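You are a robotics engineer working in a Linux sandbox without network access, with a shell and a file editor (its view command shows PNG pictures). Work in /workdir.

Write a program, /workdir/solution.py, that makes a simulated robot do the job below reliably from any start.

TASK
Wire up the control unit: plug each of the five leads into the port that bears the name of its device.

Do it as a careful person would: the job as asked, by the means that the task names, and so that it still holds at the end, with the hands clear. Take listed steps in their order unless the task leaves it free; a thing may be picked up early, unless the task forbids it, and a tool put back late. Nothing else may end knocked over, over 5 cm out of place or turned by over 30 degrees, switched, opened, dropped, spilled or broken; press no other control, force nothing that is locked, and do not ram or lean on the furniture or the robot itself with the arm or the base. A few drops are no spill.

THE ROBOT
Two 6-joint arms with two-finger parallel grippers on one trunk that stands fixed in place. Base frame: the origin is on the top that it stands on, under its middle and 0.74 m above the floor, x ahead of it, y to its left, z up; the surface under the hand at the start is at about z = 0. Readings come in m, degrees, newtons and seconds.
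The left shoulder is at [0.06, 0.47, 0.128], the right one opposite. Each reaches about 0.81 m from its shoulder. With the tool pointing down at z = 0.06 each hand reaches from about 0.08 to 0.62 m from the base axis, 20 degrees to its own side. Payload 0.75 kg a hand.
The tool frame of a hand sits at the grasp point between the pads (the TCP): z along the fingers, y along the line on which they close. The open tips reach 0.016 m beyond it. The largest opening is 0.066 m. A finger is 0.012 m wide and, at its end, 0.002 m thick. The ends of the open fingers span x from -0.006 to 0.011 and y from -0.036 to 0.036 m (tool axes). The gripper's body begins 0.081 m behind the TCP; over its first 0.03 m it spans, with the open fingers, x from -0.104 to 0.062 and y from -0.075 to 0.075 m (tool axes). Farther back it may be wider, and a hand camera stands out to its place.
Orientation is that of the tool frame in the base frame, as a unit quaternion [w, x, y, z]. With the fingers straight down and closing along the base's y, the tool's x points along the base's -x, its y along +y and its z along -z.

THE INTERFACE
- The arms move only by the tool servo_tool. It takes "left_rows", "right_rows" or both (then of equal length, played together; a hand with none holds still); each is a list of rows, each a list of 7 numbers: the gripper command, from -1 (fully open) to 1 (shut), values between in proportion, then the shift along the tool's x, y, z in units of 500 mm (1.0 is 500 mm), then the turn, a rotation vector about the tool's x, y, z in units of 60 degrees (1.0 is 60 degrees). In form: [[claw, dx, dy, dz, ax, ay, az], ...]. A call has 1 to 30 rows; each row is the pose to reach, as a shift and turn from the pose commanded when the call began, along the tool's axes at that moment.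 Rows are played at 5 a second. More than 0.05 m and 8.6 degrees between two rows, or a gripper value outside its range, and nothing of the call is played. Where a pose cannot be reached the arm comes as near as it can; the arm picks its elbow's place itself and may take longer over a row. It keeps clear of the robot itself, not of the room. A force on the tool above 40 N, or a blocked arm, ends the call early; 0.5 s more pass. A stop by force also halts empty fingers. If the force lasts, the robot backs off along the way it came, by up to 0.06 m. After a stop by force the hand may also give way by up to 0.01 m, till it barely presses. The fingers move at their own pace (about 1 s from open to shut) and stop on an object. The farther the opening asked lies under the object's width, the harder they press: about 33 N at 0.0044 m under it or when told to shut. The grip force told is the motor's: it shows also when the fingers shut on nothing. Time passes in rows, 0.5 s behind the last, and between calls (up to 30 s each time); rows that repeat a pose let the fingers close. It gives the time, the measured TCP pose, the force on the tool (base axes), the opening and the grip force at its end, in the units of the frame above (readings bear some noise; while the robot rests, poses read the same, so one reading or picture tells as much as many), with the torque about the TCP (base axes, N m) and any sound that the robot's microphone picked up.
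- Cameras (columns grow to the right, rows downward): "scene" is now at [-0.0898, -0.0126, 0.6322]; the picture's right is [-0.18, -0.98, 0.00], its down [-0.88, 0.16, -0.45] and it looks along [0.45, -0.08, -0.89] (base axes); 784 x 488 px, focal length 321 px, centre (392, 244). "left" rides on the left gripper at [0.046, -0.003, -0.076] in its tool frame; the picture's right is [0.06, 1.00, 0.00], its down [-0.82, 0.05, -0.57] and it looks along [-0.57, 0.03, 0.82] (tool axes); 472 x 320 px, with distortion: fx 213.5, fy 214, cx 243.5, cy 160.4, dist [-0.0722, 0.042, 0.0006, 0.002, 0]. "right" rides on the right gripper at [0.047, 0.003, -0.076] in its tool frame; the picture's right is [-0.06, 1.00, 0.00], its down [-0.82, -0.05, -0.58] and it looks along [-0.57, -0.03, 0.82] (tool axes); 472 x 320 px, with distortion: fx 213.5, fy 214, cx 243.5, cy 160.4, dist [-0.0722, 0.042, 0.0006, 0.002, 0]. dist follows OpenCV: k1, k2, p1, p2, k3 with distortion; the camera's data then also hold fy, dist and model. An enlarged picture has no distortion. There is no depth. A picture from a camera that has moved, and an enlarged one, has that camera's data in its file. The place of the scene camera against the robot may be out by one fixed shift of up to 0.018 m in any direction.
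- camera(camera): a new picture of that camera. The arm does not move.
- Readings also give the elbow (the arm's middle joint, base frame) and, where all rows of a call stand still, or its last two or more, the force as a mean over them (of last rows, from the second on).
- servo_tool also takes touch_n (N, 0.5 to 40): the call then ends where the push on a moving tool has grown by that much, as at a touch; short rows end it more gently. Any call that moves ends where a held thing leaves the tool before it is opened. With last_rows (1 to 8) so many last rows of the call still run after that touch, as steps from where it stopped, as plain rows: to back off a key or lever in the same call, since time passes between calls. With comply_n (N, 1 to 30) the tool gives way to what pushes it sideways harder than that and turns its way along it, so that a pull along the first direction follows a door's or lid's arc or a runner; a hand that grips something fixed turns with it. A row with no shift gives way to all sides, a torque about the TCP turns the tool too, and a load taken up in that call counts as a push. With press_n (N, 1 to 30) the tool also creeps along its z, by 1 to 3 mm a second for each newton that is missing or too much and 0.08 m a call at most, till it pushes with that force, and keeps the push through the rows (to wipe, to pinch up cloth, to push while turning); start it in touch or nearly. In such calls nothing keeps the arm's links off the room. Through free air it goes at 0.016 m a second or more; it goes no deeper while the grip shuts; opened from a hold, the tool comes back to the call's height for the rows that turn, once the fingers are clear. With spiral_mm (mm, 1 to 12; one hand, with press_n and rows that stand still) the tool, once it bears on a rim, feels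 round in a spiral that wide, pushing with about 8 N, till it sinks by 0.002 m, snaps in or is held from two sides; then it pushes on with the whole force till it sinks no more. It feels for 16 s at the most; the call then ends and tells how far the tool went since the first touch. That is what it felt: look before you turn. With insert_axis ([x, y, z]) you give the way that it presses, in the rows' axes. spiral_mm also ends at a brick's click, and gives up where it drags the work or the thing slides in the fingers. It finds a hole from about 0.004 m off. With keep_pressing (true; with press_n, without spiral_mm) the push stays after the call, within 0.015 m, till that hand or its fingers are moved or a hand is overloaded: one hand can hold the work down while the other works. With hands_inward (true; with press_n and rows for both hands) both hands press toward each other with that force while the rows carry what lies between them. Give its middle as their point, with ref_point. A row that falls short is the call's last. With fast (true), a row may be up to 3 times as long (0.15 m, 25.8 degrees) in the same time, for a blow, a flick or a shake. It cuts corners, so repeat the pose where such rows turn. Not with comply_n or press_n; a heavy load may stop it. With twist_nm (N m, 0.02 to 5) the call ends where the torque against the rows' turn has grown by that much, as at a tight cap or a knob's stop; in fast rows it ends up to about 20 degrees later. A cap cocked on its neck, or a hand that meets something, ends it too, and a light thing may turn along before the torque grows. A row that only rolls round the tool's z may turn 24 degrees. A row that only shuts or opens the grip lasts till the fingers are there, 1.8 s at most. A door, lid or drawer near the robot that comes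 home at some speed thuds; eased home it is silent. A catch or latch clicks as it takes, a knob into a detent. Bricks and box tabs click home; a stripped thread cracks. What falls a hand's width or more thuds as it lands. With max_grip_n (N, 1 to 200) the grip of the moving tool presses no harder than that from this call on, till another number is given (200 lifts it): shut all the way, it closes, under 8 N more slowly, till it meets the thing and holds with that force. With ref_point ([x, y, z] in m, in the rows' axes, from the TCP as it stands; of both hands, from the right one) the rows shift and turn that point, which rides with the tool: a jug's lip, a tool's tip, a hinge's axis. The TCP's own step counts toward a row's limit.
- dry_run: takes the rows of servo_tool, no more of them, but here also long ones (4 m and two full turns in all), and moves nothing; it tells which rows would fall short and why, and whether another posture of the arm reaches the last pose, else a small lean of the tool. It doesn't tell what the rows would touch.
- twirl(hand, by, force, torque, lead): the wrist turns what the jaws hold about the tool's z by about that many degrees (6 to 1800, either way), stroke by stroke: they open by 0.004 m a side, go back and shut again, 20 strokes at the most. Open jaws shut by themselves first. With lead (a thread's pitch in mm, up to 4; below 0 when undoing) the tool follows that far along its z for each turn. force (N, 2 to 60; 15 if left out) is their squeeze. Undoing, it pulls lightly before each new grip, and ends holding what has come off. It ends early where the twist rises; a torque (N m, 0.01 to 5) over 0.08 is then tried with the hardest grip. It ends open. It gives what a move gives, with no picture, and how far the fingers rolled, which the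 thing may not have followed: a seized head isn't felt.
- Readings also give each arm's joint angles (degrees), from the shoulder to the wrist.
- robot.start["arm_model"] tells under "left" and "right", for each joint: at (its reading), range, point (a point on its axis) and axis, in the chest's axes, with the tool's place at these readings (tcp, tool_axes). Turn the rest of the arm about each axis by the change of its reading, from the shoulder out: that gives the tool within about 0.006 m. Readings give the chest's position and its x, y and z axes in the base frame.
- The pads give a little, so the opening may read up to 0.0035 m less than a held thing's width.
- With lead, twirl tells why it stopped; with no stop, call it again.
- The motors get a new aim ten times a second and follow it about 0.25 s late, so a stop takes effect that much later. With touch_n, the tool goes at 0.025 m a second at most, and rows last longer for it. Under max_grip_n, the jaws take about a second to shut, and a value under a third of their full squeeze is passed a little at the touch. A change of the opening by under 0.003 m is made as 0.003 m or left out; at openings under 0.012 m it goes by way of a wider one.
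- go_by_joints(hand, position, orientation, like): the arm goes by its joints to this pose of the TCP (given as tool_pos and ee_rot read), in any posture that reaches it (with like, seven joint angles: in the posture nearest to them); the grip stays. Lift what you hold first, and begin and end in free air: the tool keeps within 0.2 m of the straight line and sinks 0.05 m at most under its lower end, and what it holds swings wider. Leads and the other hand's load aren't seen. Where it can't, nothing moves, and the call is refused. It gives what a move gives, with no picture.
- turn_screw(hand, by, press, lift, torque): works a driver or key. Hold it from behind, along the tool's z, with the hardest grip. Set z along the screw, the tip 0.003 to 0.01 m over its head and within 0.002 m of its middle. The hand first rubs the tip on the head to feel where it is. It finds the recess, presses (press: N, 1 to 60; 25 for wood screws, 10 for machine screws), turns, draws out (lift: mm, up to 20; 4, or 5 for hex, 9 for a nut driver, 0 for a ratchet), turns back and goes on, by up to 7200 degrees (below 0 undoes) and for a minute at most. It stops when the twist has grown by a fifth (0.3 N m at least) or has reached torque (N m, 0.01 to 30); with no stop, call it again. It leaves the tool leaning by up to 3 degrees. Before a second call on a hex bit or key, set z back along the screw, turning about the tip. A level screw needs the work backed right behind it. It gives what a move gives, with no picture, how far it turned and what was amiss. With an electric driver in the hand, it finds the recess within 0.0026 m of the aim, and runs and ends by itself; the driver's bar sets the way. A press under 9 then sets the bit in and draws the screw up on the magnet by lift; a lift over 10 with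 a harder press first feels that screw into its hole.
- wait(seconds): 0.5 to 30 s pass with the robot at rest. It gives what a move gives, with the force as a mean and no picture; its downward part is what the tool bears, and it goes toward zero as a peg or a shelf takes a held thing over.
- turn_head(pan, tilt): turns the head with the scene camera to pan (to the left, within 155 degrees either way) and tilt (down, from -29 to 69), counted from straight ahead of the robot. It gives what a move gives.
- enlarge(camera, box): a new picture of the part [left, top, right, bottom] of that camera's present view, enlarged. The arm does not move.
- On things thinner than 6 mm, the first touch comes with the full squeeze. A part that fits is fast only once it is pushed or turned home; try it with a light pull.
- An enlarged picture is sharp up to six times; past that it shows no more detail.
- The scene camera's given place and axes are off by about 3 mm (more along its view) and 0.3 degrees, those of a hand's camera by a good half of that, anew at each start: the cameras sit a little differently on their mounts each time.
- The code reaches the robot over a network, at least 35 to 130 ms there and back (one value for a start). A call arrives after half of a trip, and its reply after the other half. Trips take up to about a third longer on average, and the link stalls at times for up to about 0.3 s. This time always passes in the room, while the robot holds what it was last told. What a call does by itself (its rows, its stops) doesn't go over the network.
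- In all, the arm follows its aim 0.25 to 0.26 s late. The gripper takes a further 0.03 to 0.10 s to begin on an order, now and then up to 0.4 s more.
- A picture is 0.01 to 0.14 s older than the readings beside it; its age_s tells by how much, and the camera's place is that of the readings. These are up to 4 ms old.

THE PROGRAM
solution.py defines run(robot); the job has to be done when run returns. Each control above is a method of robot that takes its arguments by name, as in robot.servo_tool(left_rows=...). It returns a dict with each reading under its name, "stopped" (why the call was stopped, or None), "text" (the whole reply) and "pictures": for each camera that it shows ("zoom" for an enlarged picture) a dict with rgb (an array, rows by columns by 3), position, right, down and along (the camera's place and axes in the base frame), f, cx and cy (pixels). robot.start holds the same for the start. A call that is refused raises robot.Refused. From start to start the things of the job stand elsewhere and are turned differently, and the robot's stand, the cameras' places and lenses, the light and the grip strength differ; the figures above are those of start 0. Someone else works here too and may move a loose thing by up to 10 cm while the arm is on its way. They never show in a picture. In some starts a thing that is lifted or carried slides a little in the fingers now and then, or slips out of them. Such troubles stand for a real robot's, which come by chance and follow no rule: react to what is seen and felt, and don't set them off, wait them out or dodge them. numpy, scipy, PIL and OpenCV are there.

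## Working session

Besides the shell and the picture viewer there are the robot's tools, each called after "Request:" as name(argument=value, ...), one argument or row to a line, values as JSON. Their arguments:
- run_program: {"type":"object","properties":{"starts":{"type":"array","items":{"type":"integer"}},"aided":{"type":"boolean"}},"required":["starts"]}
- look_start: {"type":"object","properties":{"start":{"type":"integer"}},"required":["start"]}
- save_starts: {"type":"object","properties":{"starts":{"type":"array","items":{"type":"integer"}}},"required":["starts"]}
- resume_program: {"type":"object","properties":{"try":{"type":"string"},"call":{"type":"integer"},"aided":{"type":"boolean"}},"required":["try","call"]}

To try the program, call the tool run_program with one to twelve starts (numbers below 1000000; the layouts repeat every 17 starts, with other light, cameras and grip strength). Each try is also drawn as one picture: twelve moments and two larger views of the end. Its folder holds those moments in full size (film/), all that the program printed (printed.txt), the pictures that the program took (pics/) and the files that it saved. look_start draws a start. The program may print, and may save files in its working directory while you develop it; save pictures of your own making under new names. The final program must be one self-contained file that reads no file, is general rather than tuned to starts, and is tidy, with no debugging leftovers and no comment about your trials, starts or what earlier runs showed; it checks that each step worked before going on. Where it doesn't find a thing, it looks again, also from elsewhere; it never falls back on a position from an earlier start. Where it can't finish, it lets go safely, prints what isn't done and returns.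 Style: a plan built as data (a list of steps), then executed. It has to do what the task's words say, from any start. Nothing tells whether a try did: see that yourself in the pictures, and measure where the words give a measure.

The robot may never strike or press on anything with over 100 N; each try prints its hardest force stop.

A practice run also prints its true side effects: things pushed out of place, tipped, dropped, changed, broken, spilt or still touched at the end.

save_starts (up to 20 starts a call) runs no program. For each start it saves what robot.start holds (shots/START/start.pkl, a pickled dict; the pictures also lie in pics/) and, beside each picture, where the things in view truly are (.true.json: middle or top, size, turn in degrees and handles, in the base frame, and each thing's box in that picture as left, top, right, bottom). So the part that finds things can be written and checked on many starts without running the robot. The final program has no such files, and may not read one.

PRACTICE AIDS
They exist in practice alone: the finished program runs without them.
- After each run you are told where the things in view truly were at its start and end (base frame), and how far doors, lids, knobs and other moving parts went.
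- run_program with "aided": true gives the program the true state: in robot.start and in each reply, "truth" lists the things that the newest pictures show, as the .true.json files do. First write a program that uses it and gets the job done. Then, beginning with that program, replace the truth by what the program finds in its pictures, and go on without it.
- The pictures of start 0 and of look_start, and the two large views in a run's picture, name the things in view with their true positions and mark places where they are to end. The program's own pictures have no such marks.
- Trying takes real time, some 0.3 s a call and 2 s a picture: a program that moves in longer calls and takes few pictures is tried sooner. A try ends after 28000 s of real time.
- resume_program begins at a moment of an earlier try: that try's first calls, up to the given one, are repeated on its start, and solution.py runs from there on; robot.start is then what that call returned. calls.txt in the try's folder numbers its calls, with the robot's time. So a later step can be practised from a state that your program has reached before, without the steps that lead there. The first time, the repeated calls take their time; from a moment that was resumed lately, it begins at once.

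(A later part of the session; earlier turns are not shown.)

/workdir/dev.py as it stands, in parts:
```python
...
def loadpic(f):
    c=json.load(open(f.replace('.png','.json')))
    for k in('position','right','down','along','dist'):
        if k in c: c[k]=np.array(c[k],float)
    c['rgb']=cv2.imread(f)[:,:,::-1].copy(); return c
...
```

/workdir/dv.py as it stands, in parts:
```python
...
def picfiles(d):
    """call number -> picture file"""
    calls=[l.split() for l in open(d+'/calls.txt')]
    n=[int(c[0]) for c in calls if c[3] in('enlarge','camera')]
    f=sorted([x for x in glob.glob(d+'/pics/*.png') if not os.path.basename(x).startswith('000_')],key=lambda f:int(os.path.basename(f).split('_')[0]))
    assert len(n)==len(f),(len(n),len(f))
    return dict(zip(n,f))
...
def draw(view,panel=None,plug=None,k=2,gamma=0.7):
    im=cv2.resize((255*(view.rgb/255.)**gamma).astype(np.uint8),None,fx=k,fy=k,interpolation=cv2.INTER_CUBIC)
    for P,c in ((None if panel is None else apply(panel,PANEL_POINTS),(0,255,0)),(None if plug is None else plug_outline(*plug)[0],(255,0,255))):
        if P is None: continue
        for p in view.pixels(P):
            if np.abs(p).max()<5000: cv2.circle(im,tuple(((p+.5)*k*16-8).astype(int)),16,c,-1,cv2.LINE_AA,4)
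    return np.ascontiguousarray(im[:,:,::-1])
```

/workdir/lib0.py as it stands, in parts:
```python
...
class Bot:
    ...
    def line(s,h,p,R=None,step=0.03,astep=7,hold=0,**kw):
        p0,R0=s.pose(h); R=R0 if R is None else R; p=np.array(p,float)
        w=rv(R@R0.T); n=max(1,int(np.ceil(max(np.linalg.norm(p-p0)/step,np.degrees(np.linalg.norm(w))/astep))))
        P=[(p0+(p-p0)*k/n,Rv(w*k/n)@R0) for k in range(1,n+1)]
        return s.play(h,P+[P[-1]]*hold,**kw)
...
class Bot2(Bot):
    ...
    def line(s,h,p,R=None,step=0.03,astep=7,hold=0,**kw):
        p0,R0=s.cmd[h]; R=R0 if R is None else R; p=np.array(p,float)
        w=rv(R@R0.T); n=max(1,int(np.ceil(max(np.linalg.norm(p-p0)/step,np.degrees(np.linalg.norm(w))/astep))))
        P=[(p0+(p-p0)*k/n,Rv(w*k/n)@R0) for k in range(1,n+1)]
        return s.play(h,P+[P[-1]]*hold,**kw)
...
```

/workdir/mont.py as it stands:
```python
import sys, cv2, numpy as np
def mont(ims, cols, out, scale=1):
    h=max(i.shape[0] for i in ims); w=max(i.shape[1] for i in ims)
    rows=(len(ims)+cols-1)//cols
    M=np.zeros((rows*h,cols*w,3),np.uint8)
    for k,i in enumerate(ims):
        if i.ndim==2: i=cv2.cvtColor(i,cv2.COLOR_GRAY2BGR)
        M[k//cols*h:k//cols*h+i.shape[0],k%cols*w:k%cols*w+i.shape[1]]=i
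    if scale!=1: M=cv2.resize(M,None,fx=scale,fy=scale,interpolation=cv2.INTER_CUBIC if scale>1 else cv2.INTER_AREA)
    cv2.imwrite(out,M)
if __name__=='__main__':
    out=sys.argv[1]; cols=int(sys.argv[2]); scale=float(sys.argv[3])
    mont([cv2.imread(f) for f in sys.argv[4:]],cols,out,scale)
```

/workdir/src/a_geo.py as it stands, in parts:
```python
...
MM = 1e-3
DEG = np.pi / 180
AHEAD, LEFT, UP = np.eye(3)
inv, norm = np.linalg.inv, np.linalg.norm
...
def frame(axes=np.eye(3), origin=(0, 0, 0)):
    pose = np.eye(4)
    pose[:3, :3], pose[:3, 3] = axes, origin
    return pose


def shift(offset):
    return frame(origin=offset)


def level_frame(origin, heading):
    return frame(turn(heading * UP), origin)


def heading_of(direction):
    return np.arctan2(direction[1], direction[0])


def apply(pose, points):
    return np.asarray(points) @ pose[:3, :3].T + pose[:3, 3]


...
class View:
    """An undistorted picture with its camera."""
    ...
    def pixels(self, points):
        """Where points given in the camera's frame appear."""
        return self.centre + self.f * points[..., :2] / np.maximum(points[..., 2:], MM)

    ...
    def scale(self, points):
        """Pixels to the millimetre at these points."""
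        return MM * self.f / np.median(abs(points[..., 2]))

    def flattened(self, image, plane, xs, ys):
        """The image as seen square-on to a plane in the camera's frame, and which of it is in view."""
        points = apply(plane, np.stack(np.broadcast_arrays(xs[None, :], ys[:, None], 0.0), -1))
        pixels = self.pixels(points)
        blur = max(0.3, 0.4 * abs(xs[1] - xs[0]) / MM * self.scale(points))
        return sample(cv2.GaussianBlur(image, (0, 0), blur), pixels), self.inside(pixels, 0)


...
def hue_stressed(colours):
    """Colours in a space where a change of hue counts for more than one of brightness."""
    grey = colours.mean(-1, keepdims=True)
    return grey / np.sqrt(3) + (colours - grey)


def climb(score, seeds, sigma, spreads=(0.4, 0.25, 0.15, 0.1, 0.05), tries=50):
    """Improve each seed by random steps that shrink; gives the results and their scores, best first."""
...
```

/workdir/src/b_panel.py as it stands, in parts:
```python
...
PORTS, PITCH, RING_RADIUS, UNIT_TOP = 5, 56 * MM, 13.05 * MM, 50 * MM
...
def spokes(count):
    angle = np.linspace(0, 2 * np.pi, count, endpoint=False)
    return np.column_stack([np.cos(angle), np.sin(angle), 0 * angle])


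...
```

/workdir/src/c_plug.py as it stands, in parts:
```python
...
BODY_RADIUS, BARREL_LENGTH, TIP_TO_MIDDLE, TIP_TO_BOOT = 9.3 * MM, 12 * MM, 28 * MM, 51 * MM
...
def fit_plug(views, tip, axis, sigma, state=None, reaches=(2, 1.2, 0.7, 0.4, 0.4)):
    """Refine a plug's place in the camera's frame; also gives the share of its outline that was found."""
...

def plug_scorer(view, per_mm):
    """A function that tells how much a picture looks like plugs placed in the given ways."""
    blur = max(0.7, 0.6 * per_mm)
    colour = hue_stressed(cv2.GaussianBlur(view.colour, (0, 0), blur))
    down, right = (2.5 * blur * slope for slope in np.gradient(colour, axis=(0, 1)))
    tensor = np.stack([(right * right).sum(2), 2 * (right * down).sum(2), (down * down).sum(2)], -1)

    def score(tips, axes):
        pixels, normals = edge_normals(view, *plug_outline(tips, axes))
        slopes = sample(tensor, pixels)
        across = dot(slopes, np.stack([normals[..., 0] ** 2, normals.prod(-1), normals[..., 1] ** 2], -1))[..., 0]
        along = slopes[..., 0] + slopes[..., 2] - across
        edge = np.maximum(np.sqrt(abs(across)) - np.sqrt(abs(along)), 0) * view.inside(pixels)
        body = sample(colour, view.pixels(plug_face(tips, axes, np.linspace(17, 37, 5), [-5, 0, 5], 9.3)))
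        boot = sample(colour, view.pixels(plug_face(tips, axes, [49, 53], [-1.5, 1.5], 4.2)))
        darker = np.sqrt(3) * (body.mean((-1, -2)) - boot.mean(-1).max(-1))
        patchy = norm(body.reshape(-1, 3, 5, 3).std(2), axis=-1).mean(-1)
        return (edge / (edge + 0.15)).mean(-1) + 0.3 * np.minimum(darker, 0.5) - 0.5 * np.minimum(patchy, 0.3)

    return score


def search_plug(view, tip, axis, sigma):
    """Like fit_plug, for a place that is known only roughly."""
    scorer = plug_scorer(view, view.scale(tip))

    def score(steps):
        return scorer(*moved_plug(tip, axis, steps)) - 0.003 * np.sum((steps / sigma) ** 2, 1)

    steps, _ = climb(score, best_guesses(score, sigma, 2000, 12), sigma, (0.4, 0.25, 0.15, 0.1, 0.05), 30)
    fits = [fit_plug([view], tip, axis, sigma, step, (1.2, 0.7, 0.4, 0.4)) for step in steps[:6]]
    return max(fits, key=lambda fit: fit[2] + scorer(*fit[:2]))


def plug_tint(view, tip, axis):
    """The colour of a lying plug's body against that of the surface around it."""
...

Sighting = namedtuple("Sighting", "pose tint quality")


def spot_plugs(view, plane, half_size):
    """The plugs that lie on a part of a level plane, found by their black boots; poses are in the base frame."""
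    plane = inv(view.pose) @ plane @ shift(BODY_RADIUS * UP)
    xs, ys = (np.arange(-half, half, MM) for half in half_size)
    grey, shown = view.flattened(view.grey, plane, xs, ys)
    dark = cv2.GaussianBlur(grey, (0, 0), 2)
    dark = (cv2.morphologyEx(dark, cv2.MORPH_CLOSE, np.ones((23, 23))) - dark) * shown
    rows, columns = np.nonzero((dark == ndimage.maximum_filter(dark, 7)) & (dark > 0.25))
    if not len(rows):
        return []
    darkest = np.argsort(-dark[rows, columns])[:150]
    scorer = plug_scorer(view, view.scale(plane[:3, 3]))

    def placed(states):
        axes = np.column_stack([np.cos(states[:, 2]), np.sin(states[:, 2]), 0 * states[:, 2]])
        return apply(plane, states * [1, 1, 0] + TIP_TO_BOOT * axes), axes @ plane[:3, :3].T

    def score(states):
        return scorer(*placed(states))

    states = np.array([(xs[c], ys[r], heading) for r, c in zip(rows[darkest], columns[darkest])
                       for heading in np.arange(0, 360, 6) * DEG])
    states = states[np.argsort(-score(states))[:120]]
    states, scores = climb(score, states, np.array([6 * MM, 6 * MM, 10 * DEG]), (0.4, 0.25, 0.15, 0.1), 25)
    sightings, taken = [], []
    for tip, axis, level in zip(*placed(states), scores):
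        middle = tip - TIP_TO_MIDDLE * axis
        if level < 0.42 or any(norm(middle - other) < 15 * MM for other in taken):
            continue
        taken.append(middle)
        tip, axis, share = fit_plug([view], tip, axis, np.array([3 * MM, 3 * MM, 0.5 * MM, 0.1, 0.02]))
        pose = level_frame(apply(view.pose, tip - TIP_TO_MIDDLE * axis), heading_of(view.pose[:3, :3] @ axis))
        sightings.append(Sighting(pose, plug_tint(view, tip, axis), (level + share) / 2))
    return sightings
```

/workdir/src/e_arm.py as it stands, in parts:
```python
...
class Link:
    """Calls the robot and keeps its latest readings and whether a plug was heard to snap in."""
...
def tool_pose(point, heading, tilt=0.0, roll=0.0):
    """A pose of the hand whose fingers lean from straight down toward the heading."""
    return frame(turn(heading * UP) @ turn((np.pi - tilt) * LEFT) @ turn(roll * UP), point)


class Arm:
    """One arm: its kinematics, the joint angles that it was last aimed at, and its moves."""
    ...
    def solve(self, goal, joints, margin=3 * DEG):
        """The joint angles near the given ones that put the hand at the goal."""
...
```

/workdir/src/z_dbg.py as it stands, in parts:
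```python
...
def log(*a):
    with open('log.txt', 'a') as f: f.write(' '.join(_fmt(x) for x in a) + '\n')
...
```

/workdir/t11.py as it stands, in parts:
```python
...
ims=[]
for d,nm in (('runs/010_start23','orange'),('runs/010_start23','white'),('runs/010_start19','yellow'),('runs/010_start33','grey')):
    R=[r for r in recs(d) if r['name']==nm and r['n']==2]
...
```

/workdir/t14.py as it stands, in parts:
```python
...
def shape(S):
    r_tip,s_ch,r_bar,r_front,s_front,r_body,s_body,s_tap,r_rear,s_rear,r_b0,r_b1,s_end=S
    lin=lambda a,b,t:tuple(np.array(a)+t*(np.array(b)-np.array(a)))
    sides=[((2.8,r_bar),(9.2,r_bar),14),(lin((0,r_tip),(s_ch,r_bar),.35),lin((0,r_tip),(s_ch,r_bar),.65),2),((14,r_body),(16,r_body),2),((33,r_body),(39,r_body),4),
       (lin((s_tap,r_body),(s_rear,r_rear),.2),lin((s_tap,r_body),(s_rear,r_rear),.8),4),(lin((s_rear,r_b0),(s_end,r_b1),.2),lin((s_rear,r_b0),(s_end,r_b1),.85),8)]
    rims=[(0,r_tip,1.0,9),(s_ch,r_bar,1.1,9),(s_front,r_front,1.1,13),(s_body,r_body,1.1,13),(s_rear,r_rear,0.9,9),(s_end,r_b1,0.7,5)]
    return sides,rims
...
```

View /workdir/view/a.png

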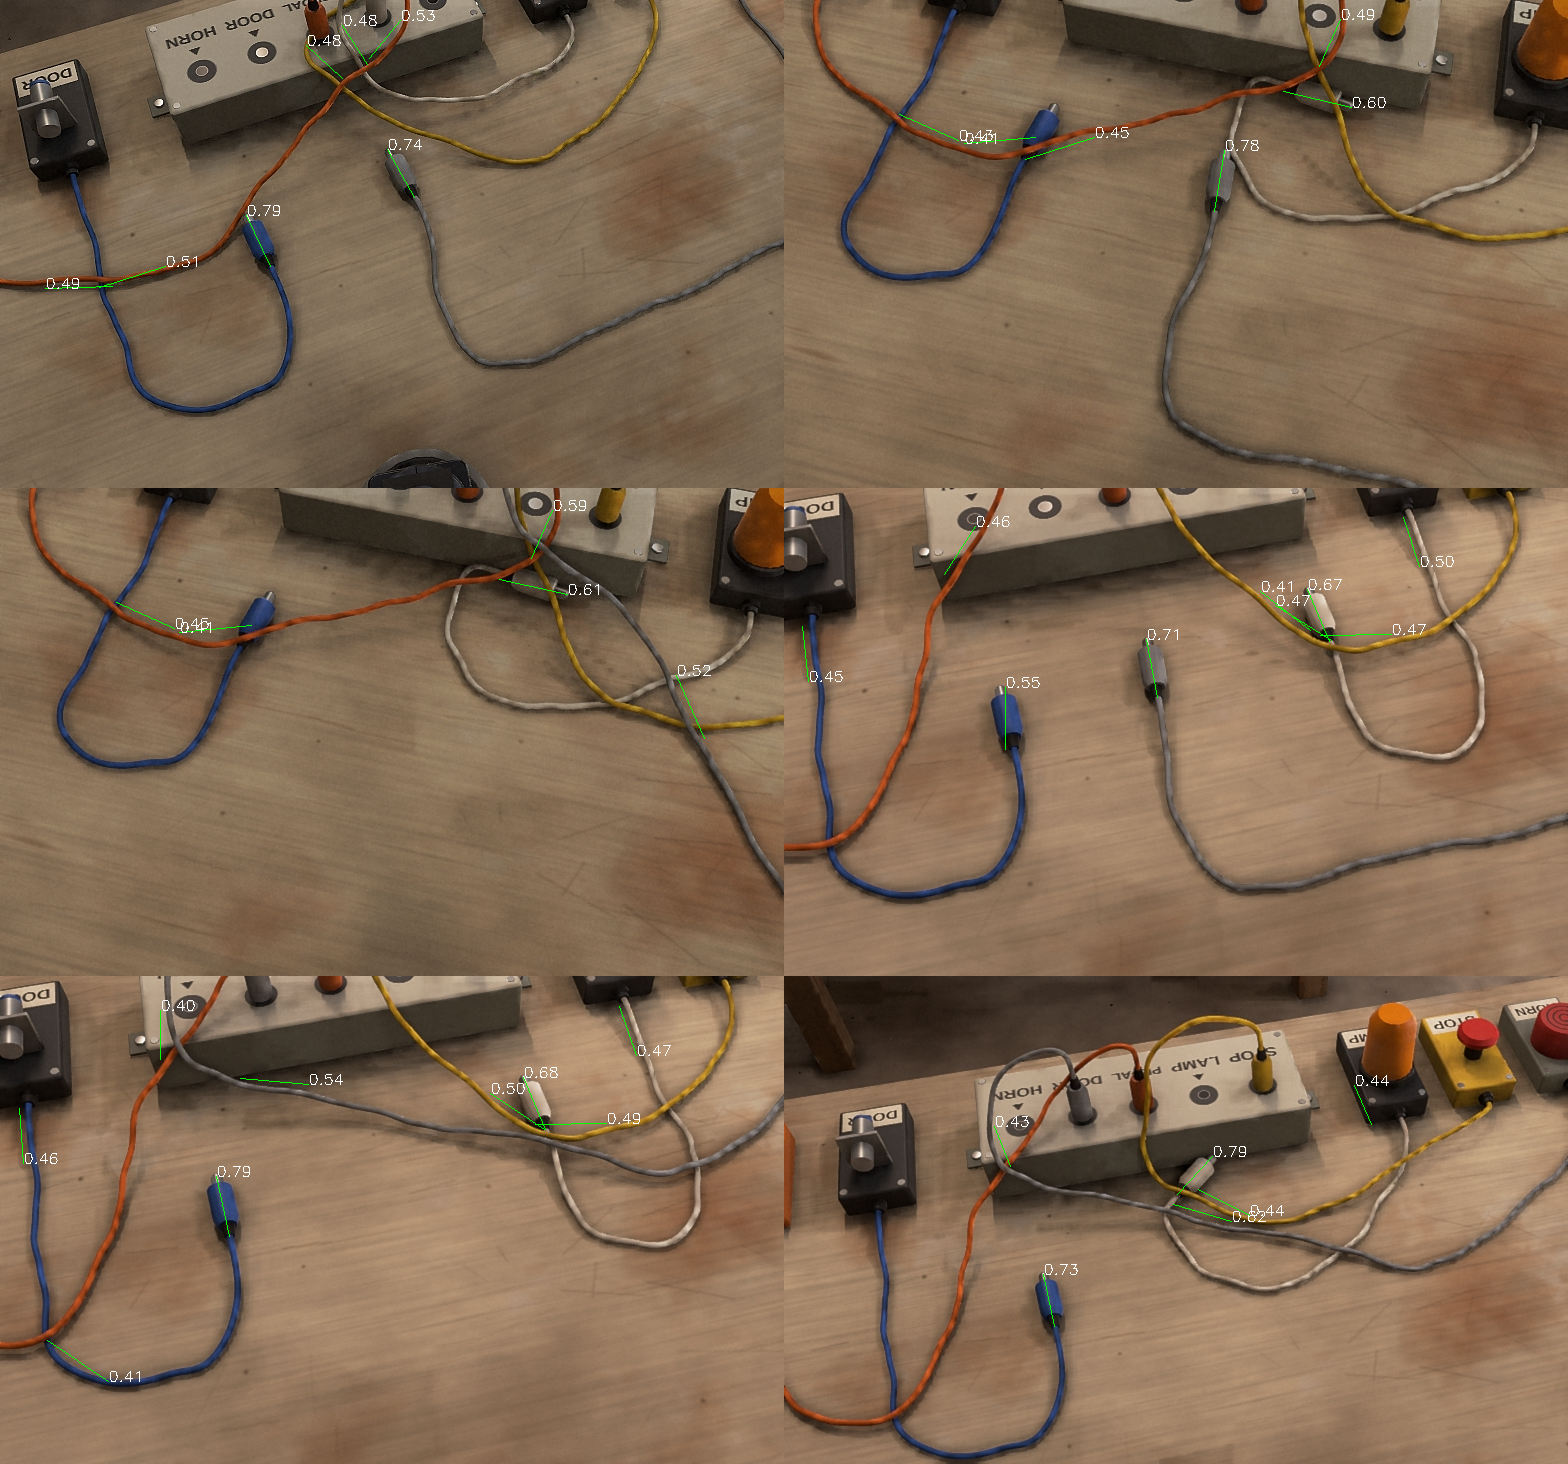

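```bash
cd /workdir && python3 - <<'E'
s=open('src/c_plug.py').read()
i=s.index('Sighting = namedtuple')
s=s[:i]+'''Sighting = namedtuple("Sighting", "pose tint quality")


def peaks(strength, least, count):
    rows, columns = np.nonzero((strength == ndimage.maximum_filter(strength, 11)) & (strength > least))
    return np.column_stack([rows, columns])[np.argsort(-strength[rows, columns])[:count]]


def spot_plugs(view, plane, half_size):
    """What may be plugs lying on a part of a level plane, best first; poses are in the base frame."""
    plane = inv(view.pose) @ plane @ shift(BODY_RADIUS * UP)
    xs, ys = (np.arange(-half, half, MM) for half in half_size)
    rgb, shown = view.flattened(view.rgb, plane, xs, ys)
    grey = cv2.GaussianBlur(np.log(rgb.mean(2) + 12), (0, 0), 2)
    boots = cv2.morphologyEx(grey, cv2.MORPH_CLOSE, np.ones((23, 23))) - grey
    near, wide = (np.log(cv2.medianBlur(rgb.astype(np.uint8), size) + 12.0) for size in (13, 51))
    bodies = cv2.GaussianBlur(norm(hue_stressed(near - wide), axis=-1), (0, 0), 5)
    scorer = plug_scorer(view, view.scale(plane[:3, 3]))

    def placed(states):
        axes = np.column_stack([np.cos(states[:, 2]), np.sin(states[:, 2]), 0 * states[:, 2]])
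        return apply(plane, states * [1, 1, 0] + TIP_TO_MIDDLE * axes), axes @ plane[:3, :3].T

    def score(states):
        return scorer(*placed(states))

    headings, seeds = np.arange(0, 360, 6) * DEG, []
    for strength, least, lead in ((boots, 0.25, TIP_TO_BOOT - TIP_TO_MIDDLE), (bodies, 0.06, 0)):
        for row, column in peaks(strength * shown, least, 60):
            states = np.column_stack([xs[column] + lead * np.cos(headings), ys[row] + lead * np.sin(headings), headings])
            seeds += list(states[np.argsort(-score(states))[:3]])
    if not seeds:
        return []
    sigma = np.array([6 * MM, 6 * MM, 12 * DEG])
    states, _ = climb(score, np.array(seeds), sigma, (0.5, 0.4), 16)
    states, levels = climb(score, states[:90], sigma, (0.4, 0.25, 0.15, 0.1), 24)
    sightings, taken = [], []
    for tip, axis, level in zip(*placed(states), levels):
        middle = tip - TIP_TO_MIDDLE * axis
        if level < 0.35 or any(norm(middle - other) < 15 * MM for other in taken):
            continue
        taken.append(middle)
        tip, axis, share = fit_plug([view], tip, axis, np.array([3 * MM, 3 * MM, 0.5 * MM, 0.1, 0.02]))
        pose = level_frame(apply(view.pose, tip - TIP_TO_MIDDLE * axis), heading_of(view.pose[:3, :3] @ axis))
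        sightings.append(Sighting(pose, plug_tint(view, tip, axis), (level + share) / 2))
    return sorted(sightings, key=lambda sighting: -sighting.quality)


'''
s=s.replace("0.3 * np.minimum(darker, 0.5)","0.3 * np.clip(darker, 0, 0.5)")
open('src/c_plug.py','w').write(s)
E
cat > t21.py <<'E'
from dv import *
import re
PAL=dict(y=[0.06,-0.02,-0.7],w=[0.13,0.19,0.26],o=[0.19,-0.3,-0.75],b=[-0.95,-0.46,0.2],g=[-0.21,-0.11,0.03],T=[0,0,0])
def show(S):
    out=[]
    for s in S[:9]:
        k=min(PAL,key=lambda k:norm(hue_stressed(s.tint-PAL[k]))); out.append('%s %.2f/%.2f'%(k,s.quality,norm(hue_stressed(s.tint-PAL[k]))))
    return ' '.join(out)
U=pickle.load(open('units.pkl','rb'))
if sys.argv[1]=='a':
  for n in range(17,29):
    F=list(picfiles(f'runs/007_start{n}').values()); o,a,_=U[n]; t=time.time()
    print(n,show(spot_plugs(View(loadpic(F[2])),level_frame(o*[1,1,0],a)@shift([-.17,0,0]),(0.17,0.3))),'%.1fs'%(time.time()-t))
else:
 for d in sorted(glob.glob('runs/010_*')):
    F=picfiles(d); keys=sorted(F); log=open(d+'/log.txt').read()
    u=[float(x) for x in re.findall(r'-?[\d.]+',log.split('\n')[0])[:4]]
    U=level_frame(np.r_[u[0],u[1],50]*MM,u[3]*DEG); area=U@shift([-0.17,0,-UNIT_TOP])
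    sc=[k for k in keys if cv2.imread(F[k]).shape[1]>500][2:]
    for k in sc:
        if k-1 in F or [c for c in open(d+'/calls.txt')][k-2].split()[3] not in('go_by_joints',): continue
        print(d[-7:],k,show(spot_plugs(View(loadpic(F[k])),area,(0.17,0.3))))
E
python3 t21.py a > /tmp/a.txt & python3 t21.py b; wait; cat /tmp/a.txt
```

```text
_start0 11 o 0.79/0.07 y 0.79/0.14 b 0.77/0.02 g 0.73/0.07 w 0.68/0.04 g 0.52/0.22 g 0.51/0.44 T 0.50/0.21 g 0.50/0.36
_start0 68 o 0.80/0.06 b 0.76/0.02 y 0.74/0.12 g 0.72/0.04 T 0.53/0.19 T 0.51/0.05 g 0.50/0.43 g 0.50/0.37 T 0.49/0.32
_start0 116 o 0.79/0.06 b 0.78/0.02 g 0.75/0.03 T 0.53/0.08 g 0.53/0.43 g 0.51/0.36 T 0.47/0.12 g 0.46/0.16 g 0.45/0.32
_start0 175 b 0.80/0.06 g 0.74/0.03 w 0.52/0.23 T 0.52/0.27 o 0.51/0.47 g 0.49/0.32 w 0.49/0.31 g 0.49/0.43 T 0.48/0.19
_start0 238 g 0.69/0.01 g 0.60/0.52 g 0.52/0.26 T 0.52/0.08 g 0.51/0.05 g 0.49/0.44 g 0.49/0.21 g 0.49/0.42 T 0.48/0.21
_start0 299 g 0.57/0.33 g 0.56/0.30 g 0.55/0.48 g 0.55/0.22 T 0.53/0.20 g 0.53/0.11 g 0.53/0.16 g 0.50/0.33 T 0.49/0.17
start19 11 y 0.78/0.07 b 0.76/0.06 o 0.76/0.07 w 0.75/0.07 g 0.75/0.06 g 0.47/0.11 T 0.43/0.26 g 0.43/0.38 w 0.41/0.27
start19 58 y 0.84/0.09 o 0.79/0.06 b 0.76/0.06 g 0.74/0.05 T 0.54/0.07 g 0.46/0.25 g 0.45/0.11 g 0.43/0.26 w 0.40/0.30
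start19 117 o 0.78/0.06 b 0.76/0.07 g 0.69/0.04 T 0.48/0.22 g 0.48/0.38 g 0.43/0.18 T 0.40/0.11 w 0.40/0.42 w 0.39/0.43
start19 177 g 0.78/0.05 g 0.60/0.10 b 0.59/0.02 T 0.57/0.08 g 0.54/0.35 T 0.45/0.18 T 0.44/0.22 T 0.43/0.03 T 0.43/0.07
start19 242 b 0.64/0.03 g 0.61/0.10 g 0.55/0.16 T 0.52/0.06 w 0.52/0.08 g 0.49/0.46 T 0.47/0.04 T 0.47/0.20 T 0.45/0.08
start23 11 b 0.79/0.05 o 0.77/0.09 g 0.73/0.09 y 0.71/0.11 w 0.69/0.10 g 0.45/0.51 T 0.44/0.08 g 0.44/0.37 T 0.42/0.11
start23 74 b 0.78/0.06 o 0.78/0.08 g 0.73/0.07 y 0.73/0.08 g 0.49/0.44 T 0.47/0.05 w 0.47/0.19 g 0.44/0.11 T 0.43/0.11
start23 88 o 0.78/0.08 b 0.78/0.06 y 0.73/0.09 g 0.73/0.07 w 0.48/0.20 g 0.47/0.38 g 0.46/0.51 T 0.44/0.11 g 0.44/0.39
start23 153 y 0.75/0.12 g 0.71/0.07 T 0.53/0.13 T 0.51/0.25 g 0.49/0.44 T 0.48/0.15 T 0.47/0.22 T 0.47/0.05 T 0.46/0.08
start23 212 g 0.77/0.09 y 0.74/0.10 T 0.53/0.34 T 0.53/0.07 T 0.53/0.18 g 0.51/0.33 T 0.49/0.07 g 0.48/0.02 w 0.48/0.27
start23 271 y 0.73/0.10 T 0.55/0.09 w 0.54/0.30 g 0.53/0.36 T 0.52/0.36 g 0.51/0.31 g 0.51/0.23 g 0.51/0.74 T 0.49/0.07
start33 11 b 0.78/0.03 w 0.75/0.11 o 0.71/0.08 y 0.70/0.19 g 0.69/0.03 T 0.48/0.15 T 0.46/0.13 g 0.43/0.21 g 0.42/0.33
start33 25 b 0.78/0.03 o 0.76/0.08 y 0.75/0.16 w 0.69/0.06 g 0.68/0.03 g 0.47/0.32 o 0.47/0.37 g 0.45/0.21 g 0.45/0.24
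start33 88 b 0.77/0.04 o 0.70/0.08 g 0.68/0.04 w 0.54/0.10 T 0.48/0.07 T 0.48/0.16 g 0.47/0.35 T 0.47/0.17 T 0.45/0.05
start33 149 b 0.78/0.03 g 0.71/0.06 w 0.69/0.06 g 0.50/0.24 T 0.47/0.02 g 0.46/0.32 w 0.45/0.21 T 0.43/0.02 T 0.43/0.05
start33 216 b 0.79/0.04 w 0.65/0.06 g 0.55/0.38 T 0.48/0.08 g 0.47/0.26 g 0.46/0.34 T 0.46/0.08 g 0.43/0.18 T 0.42/0.07
start33 232 w 0.80/0.57 b 0.76/0.03 g 0.61/0.19 w 0.46/0.12 T 0.46/0.08 T 0.45/0.11 w 0.45/0.16 g 0.44/0.21 T 0.42/0.06
17 y 0.83/0.10 b 0.77/0.02 g 0.75/0.08 o 0.71/0.07 w 0.66/0.09 T 0.45/0.31 g 0.44/0.20 g 0.41/0.37 g 0.41/0.35 2.5s
18 y 0.76/0.10 o 0.76/0.07 w 0.75/0.02 b 0.74/0.05 g 0.71/0.06 g 0.50/0.43 T 0.41/0.07 w 0.38/0.38 g 0.37/0.24 2.5s
19 y 0.80/0.05 g 0.80/0.05 b 0.79/0.07 w 0.75/0.05 o 0.75/0.03 g 0.47/0.53 g 0.46/0.28 g 0.44/0.45 g 0.44/0.22 2.9s
20 o 0.81/0.14 b 0.80/0.10 y 0.78/0.15 g 0.77/0.15 w 0.77/0.08 g 0.48/0.29 g 0.48/0.25 T 0.43/0.12 g 0.42/0.59 3.0s
21 b 0.86/0.05 o 0.85/0.13 y 0.85/0.19 g 0.78/0.05 w 0.74/0.08 b 0.54/0.32 g 0.47/0.70 g 0.47/0.78 T 0.47/0.25 2.8s
22 y 0.84/0.11 b 0.82/0.02 o 0.80/0.06 g 0.77/0.02 w 0.76/0.02 w 0.41/0.37 T 0.40/0.01 g 0.40/0.18 g 0.39/0.75 2.2s
23 o 0.79/0.12 y 0.78/0.12 b 0.77/0.05 g 0.73/0.09 w 0.70/0.08 g 0.49/0.41 g 0.45/0.33 g 0.43/0.39 T 0.43/0.13 2.3s
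24 w 0.81/0.08 y 0.79/0.07 b 0.77/0.03 o 0.73/0.07 g 0.71/0.06 g 0.47/0.44 g 0.43/0.23 g 0.43/0.31 w 0.39/0.40 2.2s
25 o 0.79/0.09 y 0.78/0.08 g 0.75/0.05 b 0.74/0.04 w 0.72/0.02 T 0.51/0.06 g 0.47/0.29 w 0.44/0.39 g 0.36/0.76 2.1s
26 o 0.84/0.05 y 0.81/0.08 T 0.80/0.11 b 0.80/0.04 g 0.75/0.08 g 0.46/0.29 T 0.42/0.02 g 0.40/0.19 w 0.39/0.40 2.2s
27 y 0.83/0.11 w 0.83/0.06 o 0.77/0.15 b 0.76/0.10 g 0.74/0.01 b 0.56/0.36 b 0.53/0.71 T 0.50/0.25 g 0.46/0.88 2.7s
28 o 0.82/0.04 y 0.78/0.07 g 0.77/0.02 b 0.75/0.03 w 0.75/0.06 g 0.46/0.12 T 0.41/0.05 w 0.40/0.38 T 0.39/0.01 2.8s
```

```bash
cd /workdir && cat > t20.py <<'E'
from dv import *
import re
ims=[]
for d,ks in (('runs/010_start23',[153]),('runs/010_start33',[88]),('runs/010_start19',[58,117])):
    F=picfiles(d); keys=sorted(F); log=open(d+'/log.txt').read()
    u=[float(x) for x in re.findall(r'-?[\d.]+',log.split('\n')[0])[:4]]
    U=level_frame(np.r_[u[0],u[1],50]*MM,u[3]*DEG); area=U@shift([-0.17,0,-UNIT_TOP])
    for k in ks:
        v=View(loadpic(F[k])); im=draw(v,k=1,gamma=1)
        for s in spot_plugs(v,area,(0.17,0.3)):
            a,b=v.pixels(apply(inv(v.pose)@s.pose,[[0.028,0,0],[-0.028,0,0]])).astype(int)
            cv2.line(im,tuple(a),tuple(b),(0,255,0),1); cv2.putText(im,'%.2f'%s.quality,tuple(a),0,0.5,(255,255,255))
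        ims.append(im)
mont(ims,2,'view/a.png',1)
E
python3 t20.py
```

```text
(no output)
```

View /workdir/view/a.png

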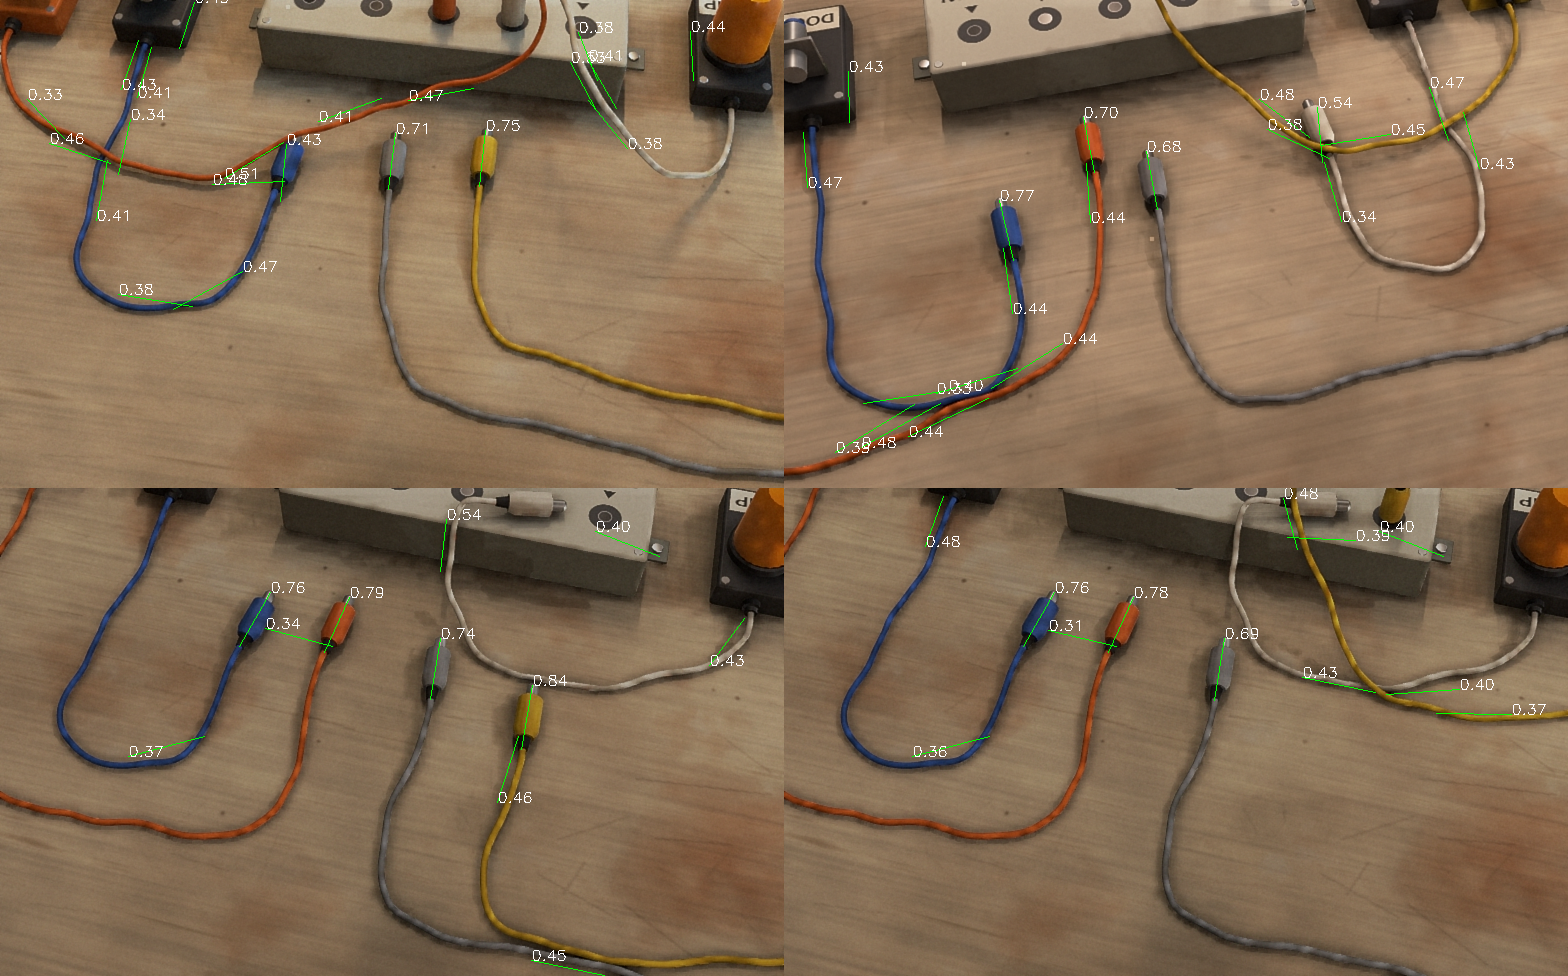

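```bash
cd /workdir && python3 - <<'E'
s=open('src/c_plug.py').read()
a=s.index("    scorer = plug_scorer(view, view.scale(plane[:3, 3]))"); b=s.index("    sightings, taken = [], []")
s=s[:a]+'''    rough, fine = (plug_scorer(view, blur * view.scale(plane[:3, 3])) for blur in (ROUGH, 0.6))

    def placed(states):
        axes = np.column_stack([np.cos(states[:, 2]), np.sin(states[:, 2]), 0 * states[:, 2]])
        return apply(plane, states * [1, 1, 0] + TIP_TO_MIDDLE * axes), axes @ plane[:3, :3].T

    headings, seeds = np.arange(0, 360, 6) * DEG, []
    for strength, least, lead in ((boots, 0.25, TIP_TO_BOOT - TIP_TO_MIDDLE), (bodies, 0.06, 0)):
        for row, column in peaks(strength * shown, least, 50):
            states = np.column_stack([xs[column] + lead * np.cos(headings), ys[row] + lead * np.sin(headings), headings])
            states = (states[:, None] + np.vstack([np.zeros(3), JIT * MM * spokes(NJ)])).reshape(-1, 3)
            seeds += list(states[np.argsort(-rough(*placed(states)))[:KEEP]])
    if not seeds:
        return []
    sigma = np.array([6 * MM, 6 * MM, 12 * DEG])
    states, _ = climb(lambda states: rough(*placed(states)), np.array(seeds), sigma, (0.4, 0.3), 16)
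    states, levels = climb(lambda states: fine(*placed(states)), states[:TOP], sigma, (0.3, 0.25, 0.15, 0.1), 24)
'''+s[b:]
s=s.replace('''def plug_scorer(view, per_mm):
    """A function that tells how much a picture looks like plugs placed in the given ways."""
    blur = max(0.7, 0.6 * per_mm)
''','''def plug_scorer(view, blur):
    """A function that tells how much a picture, blurred by so many pixels, looks like plugs in given places."""
    blur = max(0.7, blur)
''').replace("plug_scorer(view, view.scale(tip))","plug_scorer(view, 0.6 * view.scale(tip))")
open('src/c_plug.py','w').write(s)
E
cat > t22.py <<'E'
import dv
from dv import *
import re
cv2.setNumThreads(1)
U=pickle.load(open('units.pkl','rb')); P=[]
for n in (17,20,23,26):
    F=list(picfiles(f'runs/007_start{n}').values()); o,a,_=U[n]; P.append((F[2],level_frame(o*[1,1,0],a)@shift([-.17,0,0])))
for d,ks in (('runs/010_start0',[116,175,238]),('runs/010_start19',[177,242]),('runs/010_start23',[153,212]),('runs/010_start33',[25,88,149,216])):
    F=picfiles(d); u=[float(x) for x in re.findall(r'-?[\d.]+',open(d+'/log.txt').readline())[:4]]
    P+=[(F[k],level_frame(np.r_[u[0],u[1],0]*MM,u[3]*DEG)@shift([-0.17,0,0])) for k in ks]
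for cfg in eval(sys.argv[1]):
    dv.ROUGH,dv.JIT,dv.NJ,dv.KEEP,dv.TOP=cfg; t=time.time(); out=[]
    for f,area in P:
        q=[s.quality for s in spot_plugs(View(loadpic(f)),area@shift([0.0013,0.0007,0]),(0.17,0.3))]; out.append('%d'%sum(x>0.62 for x in q))
    print(cfg,' '.join(out),sum(map(int,out)),'%.1fs'%((time.time()-t)/len(P)))
E
python3 t22.py "[(1.2,3,4,3,100),(0.6,3,6,3,100)]" > /tmp/a.txt & python3 t22.py "[(1.8,3,4,3,100),(1.0,3.5,6,4,160)]"; wait; cat /tmp/a.txt
```

```text
(1.8, 3, 4, 3, 100) 4 5 5 5 3 2 1 2 1 3 2 4 4 3 2 46 3.0s
(1.0, 3.5, 6, 4, 160) 5 5 5 5 3 2 1 2 1 3 2 5 4 3 2 48 4.2s
(1.2, 3, 4, 3, 100) 5 5 5 5 3 2 1 2 1 3 2 5 4 3 2 48 3.6s
(0.6, 3, 6, 3, 100) 5 5 5 5 3 2 1 1 1 3 2 5 4 3 2 47 4.2s
```

```bash
cd /workdir && sed -i 's/for blur in (ROUGH, 0.6)/for blur in (1.2, 0.6)/; s/JIT \* MM \* spokes(NJ)/3 * MM * spokes(4)/; s/\[:KEEP\]/[:3]/; s/states\[:TOP\]/states[:100]/' src/c_plug.py && cat > t23.py <<'E'
from dv import *
class R: pass
r=R(); r.start=pickle.load(open('shots/0/start.pkl','rb')); link=Link(r); arms=[Arm(link,s) for s in('left','right')]
print(arms[0].limits/DEG)
GRASP=tool_pose([-4*MM,0,5.8*MM],0,38*DEG,np.pi)
seeds=[np.array(x)*DEG for x in ([70,28,100,-50,50,-75],[55,15,90,0,90,-110],[40,15,100,40,80,-110],[50,10,80,0,120,0],[50,10,80,-40,110,0],[55,15,90,0,60,110],[40,15,100,40,80,110])]
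H=np.arange(-180,180,15)
print('          ',' '.join('%4d'%h for h in H))
for x,y in ((0.2,0),(0.3,0),(0.4,0),(0.48,0),(0.25,0.15),(0.4,0.15),(0.3,0.3)):
  for arm in arms:
    row=[]
    for h in H:
        o='   .'
        for k,s in enumerate(seeds):
            try: q=arm.solve(level_frame([x,y,0.01],h*DEG)@GRASP,s); arm.solve(level_frame([x,y,0.12],h*DEG)@GRASP,q); o='%4d'%(q[5]/DEG) if k else '%3d*'%(q[5]/DEG/10); break
            except Trouble: pass
        row.append(o)
    print('%.2f %.2f'%(x,y),arm.side[0],' '.join(row))
E
python3 t23.py
```

```text
[[-175. -104.    2. -175. -105. -175.]
 [ 175.   70.  178.  175.  126.  175.]]
           -180 -165 -150 -135 -120 -105  -90  -75  -60  -45  -30  -15    0   15   30   45   60   75   90  105  120  135  150  165
0.20 0.00 l   53 -11* -11* -10*  -9*  -9*  -7*    . -10*  -9*  -8*  -7*  -6*  -6*  -5*  -4*    .    .    .    .    .    .    .   46
0.20 0.00 r   53   46    .    .    .    .    .    .    .  -4*  -5*  -6*  -6*  -7*  -8*  -9* -10*    .  -7*  -9*  -9* -10* -11* -11*
0.30 0.00 l    .   61 -11* -10*  -9*  -9*  101  126    . -11*  -9*  -8*  -7*  -7*  -6*  -5*    .    .    .    .    .    .    .    .
0.30 0.00 r    .    .    .    .    .    .    .    .    .  -5*  -6*  -7*  -7*  -8*  -9* -11*    .  126  101  -9*  -9* -10* -11*   61
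0.40 0.00 l    .    .    .   7*   8*   92  103  121  158 -14* -11* -10*  -9*  -8*  -7*    .    .    .    .    .    .    .    .    .
0.40 0.00 r    .    .    .    .    .    .    .    .    .    .  -7*  -8*  -9* -10* -11* -14*  158  121  103   92   8*   7*    .    .
0.48 0.00 l    .    .    .    .    .   98  108  123  149    . -13* -11* -10*  -9*    .    .    .    .    .    .    .    .    .    .
0.48 0.00 r    .    .    .    .    .    .    .    .    .    .    .  -9* -10* -11* -13*    .  149  123  108   98    .    .    .    .
0.25 0.15 l   3* -13* -13* -12* -12* -11* -11* -11*    .  -6*  -6*  -6*  -5*  -5*  -4*  -4*  -3*  -2*  -1*  -1*   0*   0*   1*   2*
0.25 0.15 r    .    .    .    .    .    .    .    .    .    .    .    .    .    . -11* -12* -14*    .  141  120  107    .    .    .
0.40 0.15 l   3*   43 -12* -12* -11* -10* -10*  -9*  -8*    . -10*  -8*  -7*  -7*  -6*  -5*  -5*  -4*  -3*    .    .    .    .    .
0.40 0.15 r    .    .    .    .    .    .    .    .    .    .    .    .    .    .    .    .    .  155    .    .    .    .    .    .
0.30 0.30 l   1* -15* -14* -14* -13* -13* -12* -12* -12* -137  -2*  -5*  -5*  -5*  -4*  -4*  -3*  -3*  -2*  -2*  -1*   0*   0*   1*
0.30 0.30 r    .    .    .    .    .    .    .    .    .    .    .    .    .    .    .    .    .    .    .    .    .    .    .    .
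```

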